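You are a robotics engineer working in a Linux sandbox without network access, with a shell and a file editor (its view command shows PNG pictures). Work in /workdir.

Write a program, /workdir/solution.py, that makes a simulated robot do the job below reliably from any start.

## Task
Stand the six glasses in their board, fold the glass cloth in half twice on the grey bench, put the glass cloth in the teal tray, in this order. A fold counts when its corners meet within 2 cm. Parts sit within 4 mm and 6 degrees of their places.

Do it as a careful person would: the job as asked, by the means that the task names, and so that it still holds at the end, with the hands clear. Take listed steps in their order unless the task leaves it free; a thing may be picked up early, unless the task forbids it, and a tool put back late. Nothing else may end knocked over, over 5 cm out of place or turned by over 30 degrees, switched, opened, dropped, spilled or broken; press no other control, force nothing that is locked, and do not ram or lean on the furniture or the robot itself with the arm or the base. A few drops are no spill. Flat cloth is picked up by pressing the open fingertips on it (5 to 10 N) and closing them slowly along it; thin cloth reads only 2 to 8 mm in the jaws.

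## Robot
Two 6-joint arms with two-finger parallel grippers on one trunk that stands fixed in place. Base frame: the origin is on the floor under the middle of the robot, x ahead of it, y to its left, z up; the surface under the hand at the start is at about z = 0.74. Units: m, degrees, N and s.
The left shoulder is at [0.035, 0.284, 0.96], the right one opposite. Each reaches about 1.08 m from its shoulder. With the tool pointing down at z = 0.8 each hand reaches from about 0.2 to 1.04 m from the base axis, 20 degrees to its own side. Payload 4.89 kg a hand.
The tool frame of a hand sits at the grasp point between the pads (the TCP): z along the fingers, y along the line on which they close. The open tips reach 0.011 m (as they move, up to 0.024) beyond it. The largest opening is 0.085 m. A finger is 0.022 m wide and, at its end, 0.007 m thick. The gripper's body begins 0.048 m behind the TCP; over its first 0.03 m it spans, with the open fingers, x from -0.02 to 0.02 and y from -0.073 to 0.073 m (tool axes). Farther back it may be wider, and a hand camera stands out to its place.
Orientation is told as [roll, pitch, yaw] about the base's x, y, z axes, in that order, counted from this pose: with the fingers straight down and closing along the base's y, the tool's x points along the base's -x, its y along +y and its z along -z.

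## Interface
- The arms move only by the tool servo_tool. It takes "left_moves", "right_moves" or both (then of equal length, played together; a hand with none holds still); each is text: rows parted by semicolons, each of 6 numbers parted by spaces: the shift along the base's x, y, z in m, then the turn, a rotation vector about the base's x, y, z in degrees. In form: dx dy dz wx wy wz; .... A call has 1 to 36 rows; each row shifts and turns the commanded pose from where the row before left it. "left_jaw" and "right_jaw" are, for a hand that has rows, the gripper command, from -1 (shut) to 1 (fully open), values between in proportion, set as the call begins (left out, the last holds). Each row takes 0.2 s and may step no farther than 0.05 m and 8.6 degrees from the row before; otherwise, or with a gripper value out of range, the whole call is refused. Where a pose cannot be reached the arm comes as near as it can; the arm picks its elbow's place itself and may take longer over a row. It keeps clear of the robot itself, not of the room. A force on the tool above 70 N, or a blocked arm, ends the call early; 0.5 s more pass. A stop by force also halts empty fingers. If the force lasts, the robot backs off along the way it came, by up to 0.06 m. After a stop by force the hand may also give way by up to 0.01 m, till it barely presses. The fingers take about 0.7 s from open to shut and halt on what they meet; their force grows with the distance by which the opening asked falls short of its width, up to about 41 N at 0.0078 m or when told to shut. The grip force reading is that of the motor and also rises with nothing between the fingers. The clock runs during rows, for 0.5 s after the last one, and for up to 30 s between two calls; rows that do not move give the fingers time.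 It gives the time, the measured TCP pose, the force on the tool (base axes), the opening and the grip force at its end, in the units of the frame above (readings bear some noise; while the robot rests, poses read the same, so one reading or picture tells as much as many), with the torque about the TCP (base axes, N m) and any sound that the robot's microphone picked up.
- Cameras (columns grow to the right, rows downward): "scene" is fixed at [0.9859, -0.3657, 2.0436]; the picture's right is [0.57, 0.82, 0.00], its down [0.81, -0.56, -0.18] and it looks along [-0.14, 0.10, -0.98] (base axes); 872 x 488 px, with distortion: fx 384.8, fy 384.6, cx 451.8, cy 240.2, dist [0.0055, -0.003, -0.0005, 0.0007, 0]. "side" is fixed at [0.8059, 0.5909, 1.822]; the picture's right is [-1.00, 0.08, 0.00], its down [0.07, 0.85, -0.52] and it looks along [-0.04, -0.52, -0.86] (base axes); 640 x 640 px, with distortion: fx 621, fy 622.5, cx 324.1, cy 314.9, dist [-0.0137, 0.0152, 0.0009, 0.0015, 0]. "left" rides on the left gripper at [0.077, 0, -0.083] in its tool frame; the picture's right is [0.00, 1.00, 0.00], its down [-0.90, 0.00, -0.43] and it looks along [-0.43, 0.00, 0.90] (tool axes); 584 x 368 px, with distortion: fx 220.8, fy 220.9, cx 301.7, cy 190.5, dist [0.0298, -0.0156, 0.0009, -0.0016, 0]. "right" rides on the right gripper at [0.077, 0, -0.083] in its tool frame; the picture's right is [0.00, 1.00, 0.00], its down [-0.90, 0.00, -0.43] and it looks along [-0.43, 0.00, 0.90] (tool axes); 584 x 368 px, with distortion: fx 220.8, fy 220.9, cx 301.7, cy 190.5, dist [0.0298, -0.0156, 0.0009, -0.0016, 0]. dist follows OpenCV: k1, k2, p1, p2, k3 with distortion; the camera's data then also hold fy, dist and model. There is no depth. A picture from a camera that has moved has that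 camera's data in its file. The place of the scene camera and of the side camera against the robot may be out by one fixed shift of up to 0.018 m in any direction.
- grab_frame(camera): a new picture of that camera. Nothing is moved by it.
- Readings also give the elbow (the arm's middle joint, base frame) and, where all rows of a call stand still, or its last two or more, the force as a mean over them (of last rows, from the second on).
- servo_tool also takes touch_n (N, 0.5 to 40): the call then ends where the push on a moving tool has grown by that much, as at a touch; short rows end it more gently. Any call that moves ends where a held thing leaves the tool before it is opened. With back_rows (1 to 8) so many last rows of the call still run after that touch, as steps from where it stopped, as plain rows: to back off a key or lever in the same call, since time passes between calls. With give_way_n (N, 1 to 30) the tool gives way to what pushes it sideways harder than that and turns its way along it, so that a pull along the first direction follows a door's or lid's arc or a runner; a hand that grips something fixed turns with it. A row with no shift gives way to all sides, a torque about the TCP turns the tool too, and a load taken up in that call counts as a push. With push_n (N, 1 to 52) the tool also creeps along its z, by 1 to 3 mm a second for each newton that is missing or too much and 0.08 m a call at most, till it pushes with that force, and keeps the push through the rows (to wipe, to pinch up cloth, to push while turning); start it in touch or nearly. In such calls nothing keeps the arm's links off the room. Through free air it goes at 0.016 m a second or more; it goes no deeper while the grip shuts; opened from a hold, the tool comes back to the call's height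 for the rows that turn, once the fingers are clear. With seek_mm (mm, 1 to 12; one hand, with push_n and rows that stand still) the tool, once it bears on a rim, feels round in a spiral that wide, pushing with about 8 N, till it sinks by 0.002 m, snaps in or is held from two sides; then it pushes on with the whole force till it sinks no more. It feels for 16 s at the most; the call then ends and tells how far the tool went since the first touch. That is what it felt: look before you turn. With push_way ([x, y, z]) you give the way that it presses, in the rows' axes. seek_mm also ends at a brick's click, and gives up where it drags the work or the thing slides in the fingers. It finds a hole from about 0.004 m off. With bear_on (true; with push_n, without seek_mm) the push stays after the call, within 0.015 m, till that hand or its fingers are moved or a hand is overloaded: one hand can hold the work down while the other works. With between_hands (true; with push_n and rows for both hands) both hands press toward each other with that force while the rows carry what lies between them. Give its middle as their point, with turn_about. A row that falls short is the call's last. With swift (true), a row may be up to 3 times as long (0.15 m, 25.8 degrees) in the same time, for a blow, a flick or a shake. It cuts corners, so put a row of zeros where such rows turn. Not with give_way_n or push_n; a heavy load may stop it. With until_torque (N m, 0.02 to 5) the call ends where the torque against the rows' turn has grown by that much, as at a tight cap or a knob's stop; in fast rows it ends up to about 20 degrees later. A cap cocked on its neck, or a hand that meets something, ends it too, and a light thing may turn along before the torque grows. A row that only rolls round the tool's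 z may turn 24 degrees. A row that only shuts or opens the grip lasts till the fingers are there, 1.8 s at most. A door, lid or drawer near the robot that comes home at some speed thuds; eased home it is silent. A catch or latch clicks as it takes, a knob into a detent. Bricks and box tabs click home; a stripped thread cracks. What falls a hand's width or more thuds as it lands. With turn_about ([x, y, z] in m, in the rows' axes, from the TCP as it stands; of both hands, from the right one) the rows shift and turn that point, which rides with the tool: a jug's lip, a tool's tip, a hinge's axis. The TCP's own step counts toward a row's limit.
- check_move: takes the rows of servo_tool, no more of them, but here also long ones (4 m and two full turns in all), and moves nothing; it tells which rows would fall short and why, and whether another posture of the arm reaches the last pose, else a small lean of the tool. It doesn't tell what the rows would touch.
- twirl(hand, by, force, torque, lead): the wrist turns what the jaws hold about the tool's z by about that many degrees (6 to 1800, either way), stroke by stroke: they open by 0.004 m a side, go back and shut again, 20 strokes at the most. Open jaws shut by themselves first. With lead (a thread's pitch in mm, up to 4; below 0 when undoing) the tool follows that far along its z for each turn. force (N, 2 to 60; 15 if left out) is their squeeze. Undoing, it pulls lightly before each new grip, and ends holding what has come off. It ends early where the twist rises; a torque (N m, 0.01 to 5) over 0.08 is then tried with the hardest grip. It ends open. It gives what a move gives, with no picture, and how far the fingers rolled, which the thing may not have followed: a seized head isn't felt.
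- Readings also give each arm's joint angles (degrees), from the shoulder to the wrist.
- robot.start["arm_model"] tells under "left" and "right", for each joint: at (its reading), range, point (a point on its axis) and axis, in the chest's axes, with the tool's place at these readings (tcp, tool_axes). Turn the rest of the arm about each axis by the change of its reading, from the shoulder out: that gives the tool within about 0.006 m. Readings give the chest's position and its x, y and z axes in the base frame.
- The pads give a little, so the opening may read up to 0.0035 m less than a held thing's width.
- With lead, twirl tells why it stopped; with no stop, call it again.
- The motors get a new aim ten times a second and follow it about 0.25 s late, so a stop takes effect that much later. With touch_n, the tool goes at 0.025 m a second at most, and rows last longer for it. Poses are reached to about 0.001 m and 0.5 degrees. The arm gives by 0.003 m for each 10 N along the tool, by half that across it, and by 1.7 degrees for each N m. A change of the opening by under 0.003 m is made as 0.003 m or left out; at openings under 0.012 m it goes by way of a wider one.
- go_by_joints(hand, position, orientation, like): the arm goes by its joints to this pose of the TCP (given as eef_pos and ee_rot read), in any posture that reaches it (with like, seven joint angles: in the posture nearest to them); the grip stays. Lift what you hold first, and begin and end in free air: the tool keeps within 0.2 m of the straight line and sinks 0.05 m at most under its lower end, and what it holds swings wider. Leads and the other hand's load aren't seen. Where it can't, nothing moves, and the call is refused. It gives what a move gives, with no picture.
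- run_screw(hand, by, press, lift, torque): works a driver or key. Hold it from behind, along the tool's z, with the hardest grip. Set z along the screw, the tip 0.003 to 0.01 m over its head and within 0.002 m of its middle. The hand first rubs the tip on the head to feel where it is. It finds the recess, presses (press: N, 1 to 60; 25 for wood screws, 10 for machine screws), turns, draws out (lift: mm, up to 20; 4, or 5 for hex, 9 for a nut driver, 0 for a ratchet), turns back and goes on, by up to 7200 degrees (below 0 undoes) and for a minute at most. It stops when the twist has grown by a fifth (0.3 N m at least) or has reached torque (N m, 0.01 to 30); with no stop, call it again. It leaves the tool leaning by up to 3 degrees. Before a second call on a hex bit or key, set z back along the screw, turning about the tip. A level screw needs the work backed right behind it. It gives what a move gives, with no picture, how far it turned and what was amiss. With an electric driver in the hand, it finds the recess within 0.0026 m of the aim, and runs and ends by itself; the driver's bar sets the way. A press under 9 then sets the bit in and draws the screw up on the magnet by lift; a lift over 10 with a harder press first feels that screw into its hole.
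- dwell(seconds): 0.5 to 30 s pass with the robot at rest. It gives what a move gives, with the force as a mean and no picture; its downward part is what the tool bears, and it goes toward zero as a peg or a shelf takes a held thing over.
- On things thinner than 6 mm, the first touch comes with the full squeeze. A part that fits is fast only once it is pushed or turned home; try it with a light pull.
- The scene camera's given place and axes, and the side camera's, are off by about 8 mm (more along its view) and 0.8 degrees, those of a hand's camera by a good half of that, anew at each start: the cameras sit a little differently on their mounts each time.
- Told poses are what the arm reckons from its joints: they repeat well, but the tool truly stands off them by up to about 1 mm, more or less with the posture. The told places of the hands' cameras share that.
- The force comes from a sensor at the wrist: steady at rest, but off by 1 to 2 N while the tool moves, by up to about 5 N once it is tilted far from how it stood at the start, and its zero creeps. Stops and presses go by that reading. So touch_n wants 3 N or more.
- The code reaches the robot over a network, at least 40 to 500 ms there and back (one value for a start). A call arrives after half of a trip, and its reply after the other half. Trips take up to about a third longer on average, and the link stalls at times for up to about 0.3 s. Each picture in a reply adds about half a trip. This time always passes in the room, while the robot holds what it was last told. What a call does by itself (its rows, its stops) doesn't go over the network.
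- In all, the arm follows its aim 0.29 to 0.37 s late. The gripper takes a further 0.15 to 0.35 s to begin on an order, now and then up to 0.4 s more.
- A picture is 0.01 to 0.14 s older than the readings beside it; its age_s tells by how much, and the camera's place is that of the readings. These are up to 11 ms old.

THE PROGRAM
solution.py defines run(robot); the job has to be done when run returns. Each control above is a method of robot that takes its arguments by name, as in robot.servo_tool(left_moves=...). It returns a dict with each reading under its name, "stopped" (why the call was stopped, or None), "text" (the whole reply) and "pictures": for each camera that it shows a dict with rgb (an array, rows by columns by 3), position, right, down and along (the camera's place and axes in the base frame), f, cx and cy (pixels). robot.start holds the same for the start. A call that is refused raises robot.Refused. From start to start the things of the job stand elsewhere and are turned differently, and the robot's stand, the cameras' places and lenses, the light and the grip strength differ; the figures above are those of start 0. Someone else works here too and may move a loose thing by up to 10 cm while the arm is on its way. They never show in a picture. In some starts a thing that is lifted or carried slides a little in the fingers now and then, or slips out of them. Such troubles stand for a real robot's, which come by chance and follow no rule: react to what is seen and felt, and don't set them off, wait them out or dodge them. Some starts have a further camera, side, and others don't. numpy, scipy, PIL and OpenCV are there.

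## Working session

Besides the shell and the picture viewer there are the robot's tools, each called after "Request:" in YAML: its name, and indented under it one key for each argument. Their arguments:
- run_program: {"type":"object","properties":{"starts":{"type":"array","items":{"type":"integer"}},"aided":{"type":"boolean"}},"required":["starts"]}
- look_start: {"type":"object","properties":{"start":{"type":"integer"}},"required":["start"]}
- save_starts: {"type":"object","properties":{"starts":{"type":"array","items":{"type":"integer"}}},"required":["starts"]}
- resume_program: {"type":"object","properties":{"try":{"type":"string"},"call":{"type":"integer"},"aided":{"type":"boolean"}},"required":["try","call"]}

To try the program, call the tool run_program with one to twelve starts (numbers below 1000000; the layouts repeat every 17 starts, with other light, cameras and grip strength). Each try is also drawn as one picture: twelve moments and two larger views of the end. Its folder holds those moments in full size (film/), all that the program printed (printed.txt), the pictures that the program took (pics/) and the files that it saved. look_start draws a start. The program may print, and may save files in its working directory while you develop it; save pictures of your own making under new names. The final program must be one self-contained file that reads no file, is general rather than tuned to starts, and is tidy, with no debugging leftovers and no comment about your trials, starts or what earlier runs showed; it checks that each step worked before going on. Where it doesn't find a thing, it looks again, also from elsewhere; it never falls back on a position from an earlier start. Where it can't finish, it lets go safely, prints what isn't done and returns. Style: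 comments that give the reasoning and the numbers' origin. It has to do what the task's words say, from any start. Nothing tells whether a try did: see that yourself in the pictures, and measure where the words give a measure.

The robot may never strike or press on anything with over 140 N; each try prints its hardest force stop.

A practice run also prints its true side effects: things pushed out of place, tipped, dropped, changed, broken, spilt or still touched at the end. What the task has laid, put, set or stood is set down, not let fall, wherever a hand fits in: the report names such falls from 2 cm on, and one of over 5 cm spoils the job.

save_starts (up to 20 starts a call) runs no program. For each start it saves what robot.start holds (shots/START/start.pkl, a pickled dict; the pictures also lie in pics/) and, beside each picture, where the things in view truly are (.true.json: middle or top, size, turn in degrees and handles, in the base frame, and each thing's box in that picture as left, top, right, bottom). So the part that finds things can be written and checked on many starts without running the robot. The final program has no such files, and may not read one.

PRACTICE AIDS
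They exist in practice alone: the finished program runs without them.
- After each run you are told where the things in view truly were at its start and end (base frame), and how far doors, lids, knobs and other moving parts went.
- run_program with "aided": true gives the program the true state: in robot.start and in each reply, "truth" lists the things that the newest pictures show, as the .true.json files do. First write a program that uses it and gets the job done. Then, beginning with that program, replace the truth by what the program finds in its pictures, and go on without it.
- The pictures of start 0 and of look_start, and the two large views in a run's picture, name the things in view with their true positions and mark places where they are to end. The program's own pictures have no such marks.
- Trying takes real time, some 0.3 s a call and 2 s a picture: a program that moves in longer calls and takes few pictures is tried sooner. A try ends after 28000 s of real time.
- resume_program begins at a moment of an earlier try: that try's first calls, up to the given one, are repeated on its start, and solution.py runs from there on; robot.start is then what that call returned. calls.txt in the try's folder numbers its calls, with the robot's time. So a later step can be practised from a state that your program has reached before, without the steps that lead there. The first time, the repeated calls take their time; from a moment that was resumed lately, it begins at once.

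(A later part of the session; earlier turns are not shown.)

View /workdir/pics/a.png

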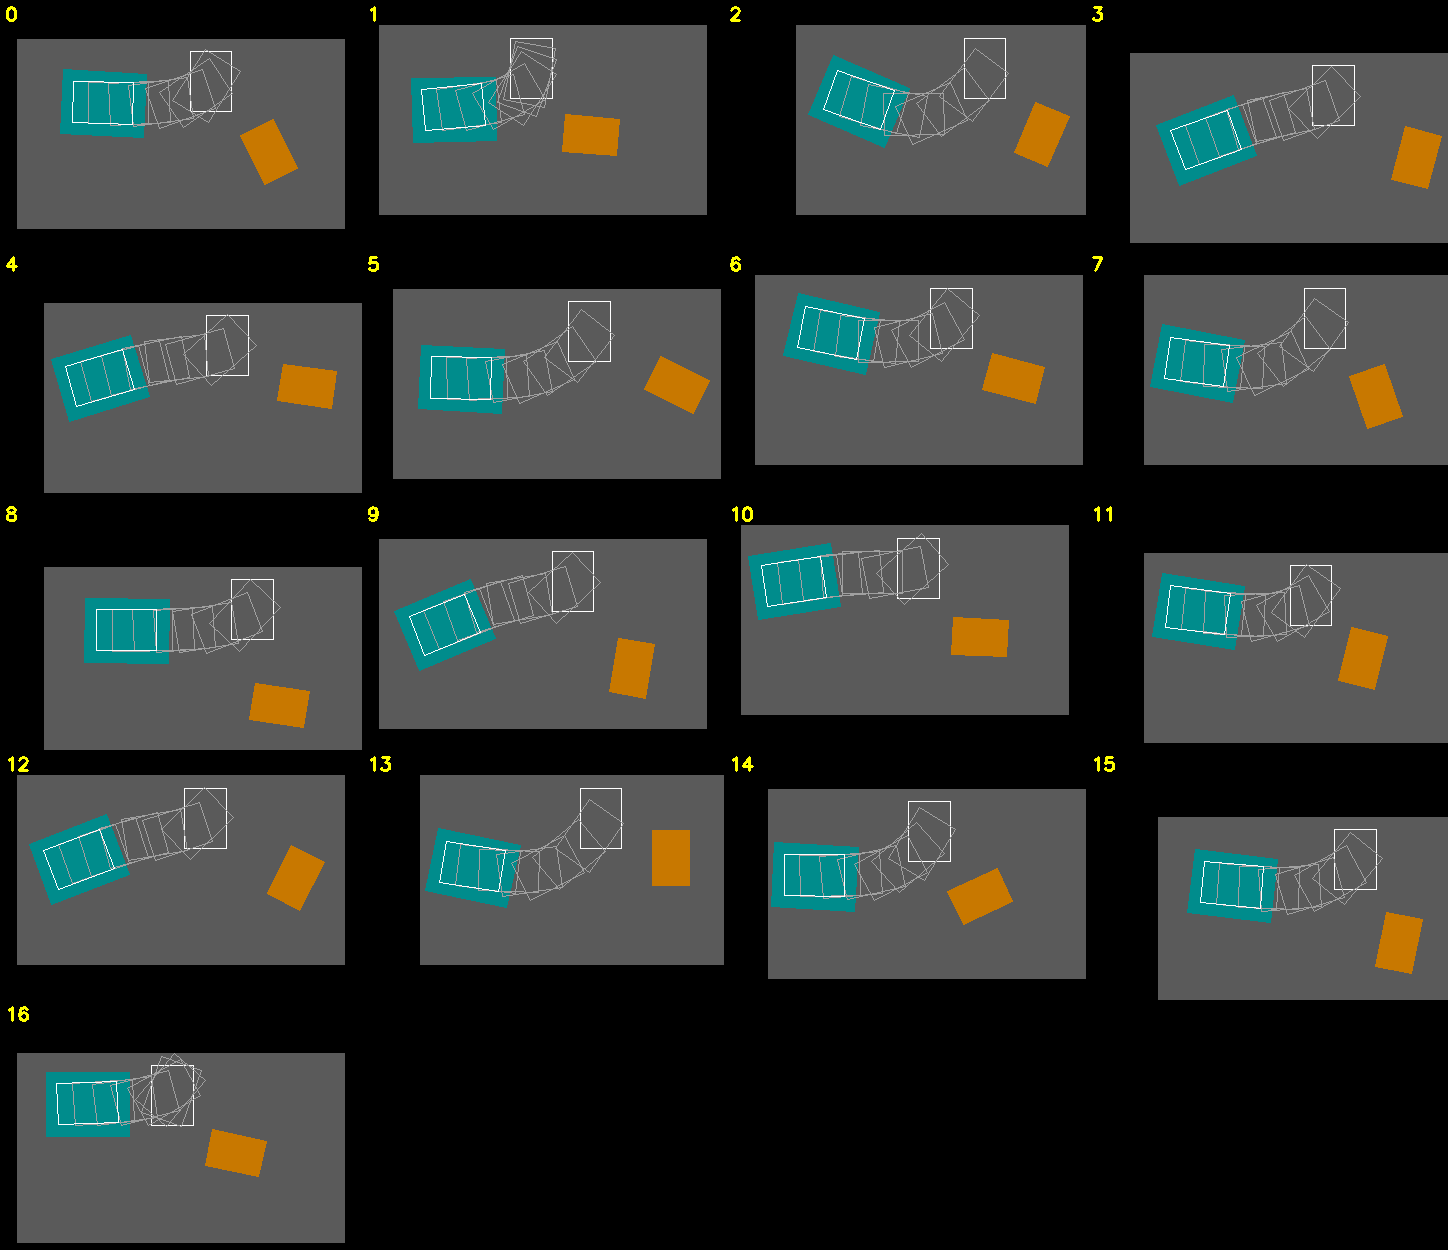

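```bash
cd /workdir; wc -l src/*.py; cat src/60_cloth.py
```

```text
  289 src/10_core.py
  248 src/20_cam.py
  206 src/30_bench.py
  408 src/40_glasses.py
  144 src/50_sheet.py
  502 src/60_cloth.py
 1797 total


# ---------------------------------------------------------------- the cloth

# Openings for a pinch: the wider, the more layers it takes, but also the likelier it makes a double pleat.
PINCH, STRIP_PINCH = 0.035, 0.045
EMPTY, THINNEST = 0.0008, 0.0013        # shut on nothing the fingers read up to 0.7 mm, on cloth 1.4 mm and more
PRESS = dict(push_n=8, push_way=[0, 0, -1])     # the task asks for 5 to 10 N
FINGERTIPS = (0.0, 0.0, tip_reach(0.0))
HALF_SPAN = 0.048       # from the strip's middle to each hand; that leaves 25 mm to its sides
DIAGONAL = math.hypot(LONG, SHORT)
LAYER = 0.0023          # the thickness of a layer, as they lie on each other
# How far the outline of a fold may exceed its size for the corners to be surely, or likely, within 2 cm.
SURE, LIKELY = 0.011, 0.016
LOW = 0.008             # the fingertips' height for laying cloth down


class Cloth:
    """Spreads the cloth, folds it twice and lays it in the tray.

    Cloth that is lowered onto the bench tucks its end under, and its layers slide on each other. So it is
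    hung before the bench's near edge and drawn on over that edge, which leaves it flat and its layers even.
    Each step begins with a look and is chosen by the shape that lies there, so a mishap only costs steps.
    """

    def __init__(self, arms, eyes, bench):
        self.arms, self.eyes, self.bench = arms, eyes, bench
        self.holding = []
        self.laid_at = None
        self.folds = self.redraws = self.beginnings = 0

    # ------------------------------------------------------------ the steps

    def fold_and_put_away(self):
        """Works till the cloth, folded twice on the bench, lies in the tray."""
        for _ in range(30):
            try:
                if self.take_step(self.find()):
                    return
            except Mishap as mishap:
                print("!mishap", mishap)  # DEV
                self.set_down()
        raise Trouble("the cloth could not be folded")

    def take_step(self, sheet):
        """Does what comes next for the cloth as it lies; True if nothing is left to do."""
        if self.folds:
            miss = sheet.misfit(LONG / self.folds, SHORT / 2)
            in_tray = self.bench.in_tray(sheet.outline) > 0.0
            if self.folds == 2: self.dev_close()  # DEV
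            if FORCE and self.folds == 2 and not self.redraws and not in_tray and miss < 0.05: miss = 0.049  # DEV
            if SURE < miss < 0.05 and self.redraws < 3 and not in_tray:
                self.redraw(sheet)
                return False
            # Beginning anew takes long, so what is likely to do is kept, and in the end whatever there is.
            if miss > (LIKELY if self.beginnings < 3 else 0.05):
                self.folds = 0
        if self.folds == 2:
            if self.bench.in_tray(sheet.outline) > 0.97:
                return True
            self.lay_in_tray(sheet)
        elif self.folds == 1:
            self.fold_across(sheet)
        elif line := sheet.middle_line():
            self.fold_along(sheet, line)
        elif edge := sheet.long_edge():
            self.spread_by(sheet, edge)
        else:
            self.fold_on_diagonal(sheet)
            sheet = self.find()
            if edge := sheet.top_flap():
                self.spread_by(sheet, edge)
        return False

    def fold_on_diagonal(self, sheet):
        """Hangs the cloth by a corner; its lowest point is then the opposite one. Lays it down by these two.

        What looks like a corner of a heap is often a fold. The lowest point is a corner all the same, so if
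        the cloth hangs too short it is put down and taken by that point.
        """
        tips = [tip for _, tip in sheet.corners()]
        for _ in range(4):
            backward = self.take_first(sheet, tips)
            tail, tip, length = self.draw_tail(sheet, backward)
            # Hung by a corner, 0.22 m up, the cloth trails 0.36 to 0.38 m behind the hand.
            if length > 0.345:
                break
            self.drop_tail(tip)
            sheet = self.find()
            tips = [corner for _, corner in sorted(sheet.corners(), key=lambda c: c[0] + 1000 * norm(c[1] - tip))]
        else:
            raise Mishap("no corner of the cloth was found")
        spot, inward = tail.hold_at(tip)
        self.pinch({"left": (spot, nearest_turn(bearing(inward), -60.0))}, tail)
        # Across the weave the cloth gives by a few hundredths; the holds are 3 cm inside the corners.
        span = self.hang_taut({"left": -90.0, "right": wrap(90 + backward)}, DIAGONAL - 0.065, DIAGONAL + 0.01)
        self.draw_on(span, 0.21, 0.05, 0.1)

    def take_first(self, sheet, tips):
        """Pinches the first tip that the right hand can, or else anywhere; gives the hand's yaw against the cloth."""
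        inner = sheet.grid.xy[sheet.inside > 0.02][::200]
        for spot, inward in itertools.chain(map(sheet.hold_at, tips), ((spot, heading(0)) for spot in inner)):
            yaw = wrap(bearing(inward), 180.0)
            if self.pinch_pose("right", spot, yaw) is not None:
                print("  corner", spot, "%.0f" % yaw)  # DEV
                self.arms.park(["left"])
                self.pinch({"right": (spot, yaw)}, sheet)
                return yaw - bearing(inward)
        raise Mishap("the cloth cannot be reached")

    def draw_tail(self, sheet, backward):
        """Hangs the cloth from the right hand and trails it over the bench; gives it, its tip and how far that is."""
        arms, edge = self.arms, self.bench.edge
        # Drawn aslant toward the tray, the tail keeps off the glasses and the arms keep off each other.
        end = np.array([edge + 0.41, rectangle(self.bench.tray, TRAY)[:, 1].max() + 0.01])
        start = np.array([edge - 0.05, end[1] + 0.27])
        yaw = wrap(bearing(start - end) + backward)
        above = [self.tips("right", xy, DIAGONAL + 0.01, yaw) for xy in (sheet.middle, start)]
        self.carry({"right": [raised(arms.aim["right"], 0.08), *above, self.tips("right", start, 0.22, yaw)]}, 0.2)
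        self.carry({"right": self.tips("right", end, 0.22, yaw)}, 0.16)
        self.dev("tail")  # DEV
        expected = end + 0.3 * unit(start - end)
        tail = Sheet(self.bench, [self.eyes.look_at("left", at(expected, TOP), 0.35, 0.0)], expected)
        tip = tail.outline[np.argmax(np.linalg.norm(tail.outline - end, axis=1))]
        print("  tail", tip, "%.0f length %.3f" % (tail.angle_at(tip, 0.05), norm(tip - end)))  # DEV
        return tail, tip, norm(tip - end)

    def drop_tail(self, tip):
        """Puts the held end down where there is room, as far from the tip as it can without dragging that."""
        arms, grid = self.arms, self.bench.grid
        held = self.fingertips("right")[:2]
        score = np.minimum(self.room(), 0.06) - 0.3 * np.linalg.norm(grid.xy - held, axis=2)
        spot = grid.peak(score * (np.linalg.norm(grid.xy - tip, axis=2) < norm(held - tip) + 0.06) + 1.0 * (self.room() > 0.04))
        arms.park(["left"])
        self.carry({"right": [self.tips("right", spot, height, arms.aim["right"][5]) for height in (0.12, 0.02)]}, 0.18)
        self.let_go(0.0)
        self.laid_at = (spot + tip) / 2, (abs(spot - tip)[0] + 0.08, 0.3)

    def spread_by(self, sheet, edge):
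        """Hangs the cloth by the corners of a long edge and lays it down open."""
        self.pinch_pair([sheet.hold_at(tip, 0.022)[0] for tip in edge], sheet)
        span = self.hang_taut({"left": -90.0, "right": 90.0}, LONG - 0.09, LONG)
        self.draw_on(span, 0.25, 0.05, LONG / 2)

    def fold_along(self, sheet, line):
        """Lifts the open cloth by its long middle line, so that its halves hang together, and lays it down."""
        self.dev("line", line=line)  # DEV
        self.pinch_pair(line, sheet, on_line=True)
        self.folds, self.redraws, self.beginnings = 1, 0, self.beginnings + 1
        self.lay_folded()

    def fold_across(self, sheet):
        """Does the same with the strip's middle line; held at one point only, its halves would splay."""
        middle, yaw = sheet.centre(), bearing(sheet.deep)
        self.dev("centre", centre=sheet.centre())  # DEV
        # One hand stands behind the other; they lean apart so that the left forearm passes the right wrist.
        self.pinch({"left": (middle + HALF_SPAN * sheet.deep, yaw - 180, (8, 4, 0)),
                    "right": (middle - HALF_SPAN * sheet.deep, yaw, (16, 20, 24))}, sheet, STRIP_PINCH, on_line=True)
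        self.folds, self.redraws = 2, 0
        self.lay_folded()

    def redraw(self, sheet):
        """Hangs a fold that lies askew by its crease once more, which lets the layers fall even."""
        self.redraws += 1
        half = LONG / 2 - 0.03 if self.folds == 1 else HALF_SPAN
        self.take_crease(sheet, {h: SIDE[h] * half for h in HANDS}, 8.0 * (self.folds == 2))
        self.lay_folded()

    def lay_folded(self):
        """Lifts the crease that both hands hold, turns it square to the bench's edge and draws the cloth on."""
        arms = self.arms
        left, right = (self.fingertips(h)[:2] for h in HANDS)
        hang, half_width = (SHORT / 2, LONG / 2) if self.folds == 1 else (LONG / 2, SHORT / 4)
        lifted = {h: raised(arms.aim[h], hang + 0.02) for h in HANDS}
        self.carry(lifted, 0.15)
        self.dev("hung")  # DEV
        turn = wrap(90 - bearing(left - right))
        if abs(turn) > 10:
            self.carry({h: [turned(p, (left + right) / 2, s * turn) for s in np.linspace(0, 1, 10)]
                        for h, p in lifted.items()}, 0.1)
        # The fingers hold 2 cm of each half. The packet needs room to be taken again and to swing round to the tray.
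        if self.folds == 1:
            self.draw_on(norm(left - right) + 0.002, hang - 0.02, 0.06, half_width, roll=30.0)
        else:
            self.draw_on(norm(left - right), hang - 0.02, 0.05, half_width, ahead=0.025, liked=self.bench.tray[1] + 0.46)

    def lay_in_tray(self, sheet):
        """Takes the packet by its crease and trails it over the tray's rim, which keeps the layers even."""
        self.bench.check_tray()
        forward = self.take_crease(sheet, {"right": 0.0})
        poses, way = self.way_to_tray(self.fingertips("right")[:2], forward)
        self.carry({"right": poses}, 0.12, 2)
        self.dev("laid")  # DEV
        self.let_go(0.012 * way)
        self.laid_at = self.bench.tray[:2], (TRAY[1], SHORT)

    def way_to_tray(self, start, forward):
        """The poses that trail the packet into the tray over one of its ends, and the way in which it enters."""
        tray = self.bench.tray
        way = heading(nearest_turn(tray[2], -90.0, 180.0))
        end, turn = tray[:2] + 0.085 * way, tray[:2] - (TRAY[0] / 2 + 0.07) * way
        behind, poses = start - 0.1 * forward, []
        for point in np.vstack([np.linspace(start, turn, 12), np.linspace(turn, end, 17)[1:]]):
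            # The hand turns as the packet does, which follows it like a trailer.
            lead = unit(point - behind)
            behind = point - 0.1 * lead
            height = min(0.07, 0.03 + norm(point - start), LOW + TRAY_FLOOR - TOP + 0.45 * norm(point - end))
            poses.append(self.tips("right", point, height, bearing(lead) + 90))
        return poses, way

    # ------------------------------------------------------------ seeing

    def find(self):
        """Looks at the cloth from straight above where it was laid, or else wherever it is."""
        arms, bench = self.arms, self.bench
        for farther in (0.0, 0.04, 0.06, 0.08, 0.14):
            if self.laid_at is None:
                patch = largest_patch(bench.cloth_map(bench.overview(HANDS), bench.grid, TOP + 0.01)[0] > 0.5)
                if patch.sum() * bench.grid.cell ** 2 < 0.004:
                    continue
                cells = bench.grid.xy[patch]
                self.laid_at = (cells.min(0) + cells.max(0)) / 2, np.ptp(cells, axis=0)
            (middle, size), self.laid_at = self.laid_at, None
            # Between the picture's top and the fingers a camera sees about as deep as it is high.
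            distance, wide = max(0.28, size[0] + 0.08) + farther, size[1] > 0.3
            # Each hand looks at the end that it will take, so that the errors of its arm cancel.
            poses = {h: self.eyes.viewpoint(h, at(middle + [0.0, 0.16 * SIDE[h]], TOP), distance, 0.0) for h in HANDS}
            if wide and all(p is not None for p in poses.values()):
                arms.travel(poses, {h: OPEN for h in HANDS})
                views = [self.eyes.look(h) for h in HANDS]
            else:
                arms.park(["left"])
                views = [self.eyes.look_at("right", at(middle, TOP), distance, 0.0)]
            try:
                sheet = Sheet(bench, views, middle, 0.003 if wide else 0.007)
            except Mishap:
                continue
            self.dev("found" if sheet.whole else "partly")  # DEV
            if sheet.whole:
                return sheet
            self.laid_at = (sheet.middle, np.ptp(sheet.outline, axis=0)) if farther != 0.06 else None
        raise Trouble("the cloth was not found on the bench")

    def check_unmoved(self, sheet, views):
        """A last look from just over the pinch: the cloth has to lie where the sheet has it."""
        likeness, seen = self.bench.cloth_map(views, sheet.grid, sheet.z)
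        gone = np.sum(seen & (sheet.inside > 0.012) & (likeness < 0.3)) * sheet.grid.cell ** 2
        come = seen & (sheet.inside < -0.012) & (likeness > 0.7)  # DEV
        if gone > 0 or come.sum() > 200: print("  moved? gone %.1f come %.1f cm2" % (gone * 1e4, come.sum() * 0.0225))  # DEV
        if gone > 0.0008:
            raise Mishap("the cloth has moved")

    def room(self):
        """The distance from each cell of the bench to its edge, the board or the tray."""
        bench = self.bench
        return bench.grid.depth(bench.top() & ~bench.grid.fill(rectangle(bench.board, BOARD))
                                & ~bench.grid.fill(rectangle(bench.tray, TRAY)))

    def lane(self, span, hang, margin, half_width, ahead=0.0, liked=-0.03):
        """Where the hands are to end, span apart, so that what trails lies a margin inside the bench's edge.

        half_width is that of the trailing end, ahead the room wanted beyond the hands, liked the best y. Where the
        board or the tray is in the way, one hand may go farther than the other, or the margin is given up.
        """
        bench, grid = self.bench, self.bench.grid
        # The fingers' links have to keep off the glasses, so the board counts as 12 mm larger.
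        things = grid.fill(rectangle(bench.board, np.array(BOARD) + 0.024)) | grid.fill(rectangle(bench.tray, TRAY))
        on_the_way = np.minimum.accumulate(grid.depth(~things), axis=0)
        y, depth, slant = np.meshgrid(np.arange(-0.2, 0.25, 0.01), hang + margin + np.arange(-0.15, 0.04, 0.003),
                                      np.radians(np.arange(-15, 16, 5)), indexing="ij")
        middle, along = np.stack([bench.edge + depth, y], -1), np.stack([np.sin(slant), np.cos(slant)], -1)

        def room_at(marks):
            return grid.read(on_the_way, (middle + (ahead, 0.0))[..., None, :] + np.array(marks)[:, None] * along[..., None, :]).min(-1)

        # The cloth's leading edge may come close to things; a hand needs 3 cm.
        room = np.minimum(room_at(np.linspace(-1, 1, 15) * max(span / 2, half_width)) - 0.003, room_at([-span / 2, span / 2]) - 0.03)
        inside = depth - hang - half_width * np.abs(np.sin(slant))
        score = (np.minimum(5 * room, 0.3 * np.minimum(room, 0.05)) - np.abs(inside - margin)
                 - 0.08 * np.abs(slant) - 0.05 * np.abs(y - liked))
        best = np.unravel_index(np.argmax(score), score.shape)
        print("  lane y %.3f inside %.3f room %.3f slant %.0f" % (y[best], inside[best], room[best], math.degrees(slant[best])))  # DEV
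        return {h: middle[best] + SIDE[h] * span / 2 * along[best] for h in HANDS}

    def is_clear(self, p, opening):
        """True if the hand keeps off the glasses, and its fingertips on the bench or on the tray's floor."""
        bench, grid = self.bench, self.bench.grid
        tips = p[:3] + np.array([(0.0, side * (opening / 2 + 0.004), tip_reach(opening)) for side in (-1, 1)]) @ axes(p).T
        in_tray = grid.depth(grid.fill(rectangle(bench.tray, TRAY))) - 0.008
        glasses = at(holes_of(bench.board), SEAT + GLASS_HEIGHT)
        return (max(grid.read(room, tips).min() for room in (self.room(), in_tray)) > 0.012
                and clearance(p, hand_points(opening), glasses) > 0.006)

    # ------------------------------------------------------------ handling

    def tips(self, hand, xy, height, yaw, lean=(0.0, 0.0)):
        """The pose with the shut fingertips so high over a point of the bench."""
        p = self.arms.linkage[hand].eased(at(xy, TOP + height), FINGERTIPS, yaw, lean)
        if p is None:
            raise Mishap("the %s hand does not reach %s" % (hand, np.round(xy, 2)))
        return p

    def pinch_pose(self, hand, spot, yaw, pitches=(0, -8, 8, -16, 16, -24, 24), opening=PINCH):
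        """The pose just over a pinch, pitched if need be but with both fingertips level; or None."""
        linkage = self.arms.linkage[hand]
        for pitch in pitches:
            z = TOP + 0.004 + 0.011 * abs(math.sin(math.radians(pitch)))
            p = placed(at(spot, z), (0, 0, tip_reach(opening)), yaw, pitch * heading(yaw))
            if linkage.reaches(p) and linkage.reaches(raised(p, 0.08)) and self.is_clear(p, opening):
                return p
        return None

    def pinch(self, spots, sheet, opening=PINCH, on_line=False):
        """Presses the open fingertips on the cloth and shuts them, again if need be, till they hold it.

        spots maps a hand to a place and a yaw. With on_line, the pinch is set on the nearest red line, and
        has to draw in as much from one side as from the other.
        """
        arms = self.arms
        poses = {h: self.pinch_pose(h, *spot, opening=opening) for h, spot in spots.items()}
        if any(p is None for p in poses.values()):
            raise Mishap("there is no room to pinch the cloth")
        arms.travel({h: raised(p, 0.04) for h, p in poses.items()}, {h: opening for h in poses})
        views = {h: self.eyes.look(h) for h in poses}
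        self.check_unmoved(sheet, list(views.values()))
        for turn in range(4):
            if on_line:
                for h, p in poses.items():
                    shift = red_line(views[h] if turn == 0 else self.eyes.look(h), p, 0.0, 0.024)
                    poses[h] = shifted(p, shift * across(heading(p[5])))
                    print("  %s aim %.1f" % (h, 1000 * shift), end="")  # DEV
            self.dev_before(poses)  # DEV
            self.press(poses, opening)
            self.dev_after(poses, opening, on_line)  # DEV
            thin = [h for h in poses if arms.width(h) < THINNEST]
            uneven = [h for h in poses if on_line and turn < 3 and self.lopsided(h)]
            self.holding += [h for h in poses if h not in thin + uneven]
            poses = {h: p for h, p in poses.items() if h not in self.holding}
            if not poses:
                return
            # Opened while they press, the fingertips lay back what they had drawn in.
            arms.grip({h: opening + 0.006 for h in poses}, wait=3, **PRESS)
            arms.go({h: raised(p, 0.04) for h, p in poses.items()}, speed=0.1, wait=1)
            opening += 0.004 if thin else -0.003
        if on_line and self.holding:
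            self.let_go(0.0)
        raise Mishap("the pinch missed")

    def press(self, poses, opening):
        arms = self.arms
        arms.go({h: raised(p, 0.008) for h, p in poses.items()}, speed=0.1, opening={h: opening for h in poses}, wait=1)
        arms.go(poses, ramp=0, touch_n=6)
        for _ in range(3):
            arms.go({h: arms.aim[h] for h in poses}, wait=4, **PRESS)
            if min(arms.force(h)[2] for h in poses) > 5.6:
                break
        arms.grip({h: 0.0 for h in poses}, wait=1, **PRESS)

    def lopsided(self, hand):
        """True for a double pleat, or if the red lines next to a pinch are not equally far from it."""
        view, p = self.eyes.look(hand), self.arms.measured(hand)
        # An even pinch draws in 15 mm from each side and reads under 4.5 mm.
        lines = [red_line(view, p, side * (CHECK - 0.018), 0.018) for side in (-1, 1)]
        print("  %s lines %.1f %.1f" % (hand, *(1000 * np.array(lines))))  # DEV
        return abs(sum(lines)) > 0.005 or self.arms.width(hand) > 0.0058

    def take_crease(self, sheet, marks, pitch=0.0):
        """Takes folded cloth by its far edge, at marks along that; gives the way in which that edge faces.

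        One fingertip pins the layers, so that they cannot slide, while the other scoops the crease up against it.
        """
        arms = self.arms
        forward = max((sheet.deep, sheet.along, -sheet.along), key=lambda way: way[0])
        middle, thickness = sheet.centre(), LAYER * 2 ** self.folds

        def pose_for(hand, opening):
            edge = sheet.sides(forward, marks[hand] + np.linspace(-0.01, 0.01, 5), middle)[1].mean()
            pin = middle + marks[hand] * across(forward) + (edge - 0.026) * forward
            yaw = bearing(forward) - 90 * SIDE[hand]
            # Rolled by a degree for each millimetre of cloth, the scooping finger skims the bench.
            lean = pitch * heading(yaw) - 900 * thickness * forward
            p = arms.linkage[hand].eased(at(pin, TOP + thickness - 0.001 + 0.00016 * pitch),
                                         (0.0, -SIDE[hand] * opening / 2, tip_reach(opening)), yaw, lean, 10)
            if p is None or not self.is_clear(p, opening):
                raise Mishap("there is no room to take the crease")
            return p

        steps = [(opening, {h: pose_for(h, opening) for h in marks}) for opening in (0.038, 0.026, 0.014, 0.0)]
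        opening, poses = steps[0]
        arms.park([h for h in HANDS if h not in marks])
        arms.travel({h: raised(p, 0.04) for h, p in poses.items()}, {h: opening for h in marks})
        self.check_unmoved(sheet, [self.eyes.look(h) for h in marks])
        arms.go({h: raised(p, 0.01) for h, p in poses.items()}, speed=0.1)
        arms.go(poses, ramp=0, touch_n=10)
        print("  pin", [round(arms.force(h)[2], 1) for h in marks])  # DEV
        for opening, poses in steps[1:]:
            arms.go(poses, opening={h: opening for h in marks}, ramp=0, wait=1 if opening else 4)
        self.holding = list(marks)
        print("  retaken", [(round(1000 * arms.width(h), 1), round(arms.force(h)[2], 1)) for h in marks])  # DEV
        self.dev("retaken", "right")  # DEV
        if not all(self.holds(h) for h in marks):
            self.let_go(0.0)
            raise Mishap("the crease was missed")
        return forward

    def pinch_pair(self, spots, sheet, on_line=False):
        """Pinches two places with the jaws shutting across the line between them, the cameras outward."""
        right, left = sorted(spots, key=lambda spot: spot[1])
        self.pinch({"left": (left, bearing(right - left)), "right": (right, bearing(left - right))}, sheet, on_line=on_line)

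    def holds(self, hand):
        return self.arms.width(hand) > EMPTY

    def carry(self, ways, speed, ramp=3):
        stopped = self.arms.go(ways, speed=speed, ramp=ramp, wait=2)
        if stopped or not all(self.holds(h) for h in self.holding):
            raise Mishap(stopped or "the cloth slipped from the fingers")

    def fingertips(self, hand):
        p = self.arms.aim[hand]
        return p[:3] + axes(p) @ FINGERTIPS

    def hang_taut(self, yaws, least, most):
        """Lifts the cloth clear with both hands and parts them till it pulls; gives how far apart they are."""
        arms = self.arms
        span = min(norm(self.fingertips("left") - self.fingertips("right")), most - 0.04)

        def apart(span):
            return {h: self.tips(h, (self.bench.edge + 0.12, SIDE[h] * span / 2 - 0.02), 0.33, yaws[h]) for h in HANDS}

        def pull():
            return (arms.force("right")[1] - arms.force("left")[1]) / 2

        self.carry({h: [raised(arms.aim[h], 0.06), p] for h, p in apart(span - 0.015).items()}, 0.18)
        slack = pull()
        while span < most + 0.008:
            self.carry(apart(span), 0.1, 0)
            print("  span %.3f pull %.1f" % (span, pull() - slack))  # DEV
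            if pull() - slack > 1.5:
                break
            span += 0.008
        self.dev("taut")  # DEV
        if not least < span < most:
            raise Mishap("the hands do not hold the corners that they should")
        return span - 0.002 * (pull() - slack)

    def draw_on(self, span, hang, margin, half_width, roll=0.0, **limits):
        """Hangs what the hands hold before the bench, draws it on, and lets go.

        hang is how far it trails. Rolled forward, the fingers leave the ridge lying the way it was drawn.
        """
        arms, edge = self.arms, self.bench.edge
        ends = self.lane(span, hang, margin, half_width, **limits)
        yaws = {h: 90.0 * np.sign(arms.aim[h][5]) for h in HANDS}
        pitches = {h: pitch_of(arms.aim[h]) for h in HANDS}
        middle = (ends["left"] + ends["right"]) / 2

        def pose_at(hand, xy, height):
            # A leaning hand's lowest corner needs more room.
            lean = pitches[hand] * heading(yaws[hand]) - (roll, 0.0)
            return self.tips(hand, xy, height + 0.00016 * norm(lean), yaws[hand], lean)

        height = min(self.fingertips(h)[2] for h in yaws) - TOP
        for height in (height, 0.025):
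            self.carry({h: pose_at(h, (edge - 0.045, middle[1] + SIDE[h] * span / 2), height) for h in yaws}, 0.15)
        last = {h: pose_at(h, ends[h], LOW) for h in yaws}
        self.carry(last, 0.12, 2)
        self.dev("drawn")  # DEV
        self.let_go(np.array([0.01, 0.0]))
        self.laid_at = middle - (hang / 2 - 0.01, 0.0), (hang + 0.04, max(span, 2 * half_width))

    def let_go(self, forward):
        """Opens a little and withdraws; a step forward first tips the pinched ridge over the way it was drawn."""
        arms = self.arms
        hands, self.holding = self.holding, []
        arms.grip({h: 0.024 for h in hands}, wait=2)
        ways = {}
        for h in hands:
            p = shifted(arms.aim[h], forward + np.zeros(2), 0.004)
            clear = p[:3] + axes(p) @ FINGERTIPS - 0.05 * axes(p)[:, 2]
            ways[h] = [p, self.tips(h, clear, clear[2] - TOP, p[5], p[3:5]), self.tips(h, clear, 0.12, p[5], pitch_of(p) * heading(p[5]))]
        arms.go(ways, speed=0.1, wait=1)
        arms.resync(hands)

    def set_down(self):
        """After a mishap: piles what is still held on a free place, with the held corners laid out to the sides."""
        arms, edge = self.arms, self.bench.edge
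        self.holding = [h for h in self.holding if self.holds(h)]
        self.laid_at = None
        if self.holding:
            for h in set(HANDS) - set(self.holding):
                arms.grip({h: PINCH})       # it may still hold a thin edge
                arms.park([h])
            ends = self.lane(0.38, 0.1, 0.06, 0.2)
            middle = (ends["left"] + ends["right"]) / 2
            ways = {}
            for h in self.holding:
                yaw, aside = 90.0 * np.sign(arms.aim[h][5]), (0.0, 0.08 * SIDE[h] * (len(self.holding) == 2))
                ways[h] = [self.tips(h, self.fingertips(h)[:2], 0.5, arms.aim[h][5]), self.tips(h, middle + aside, 0.5, yaw),
                           self.tips(h, middle + aside, 0.18, yaw), self.tips(h, ends[h], LOW, yaw)]
            arms.go(ways, speed=0.18, ramp=3)
            self.let_go(0.0)
```

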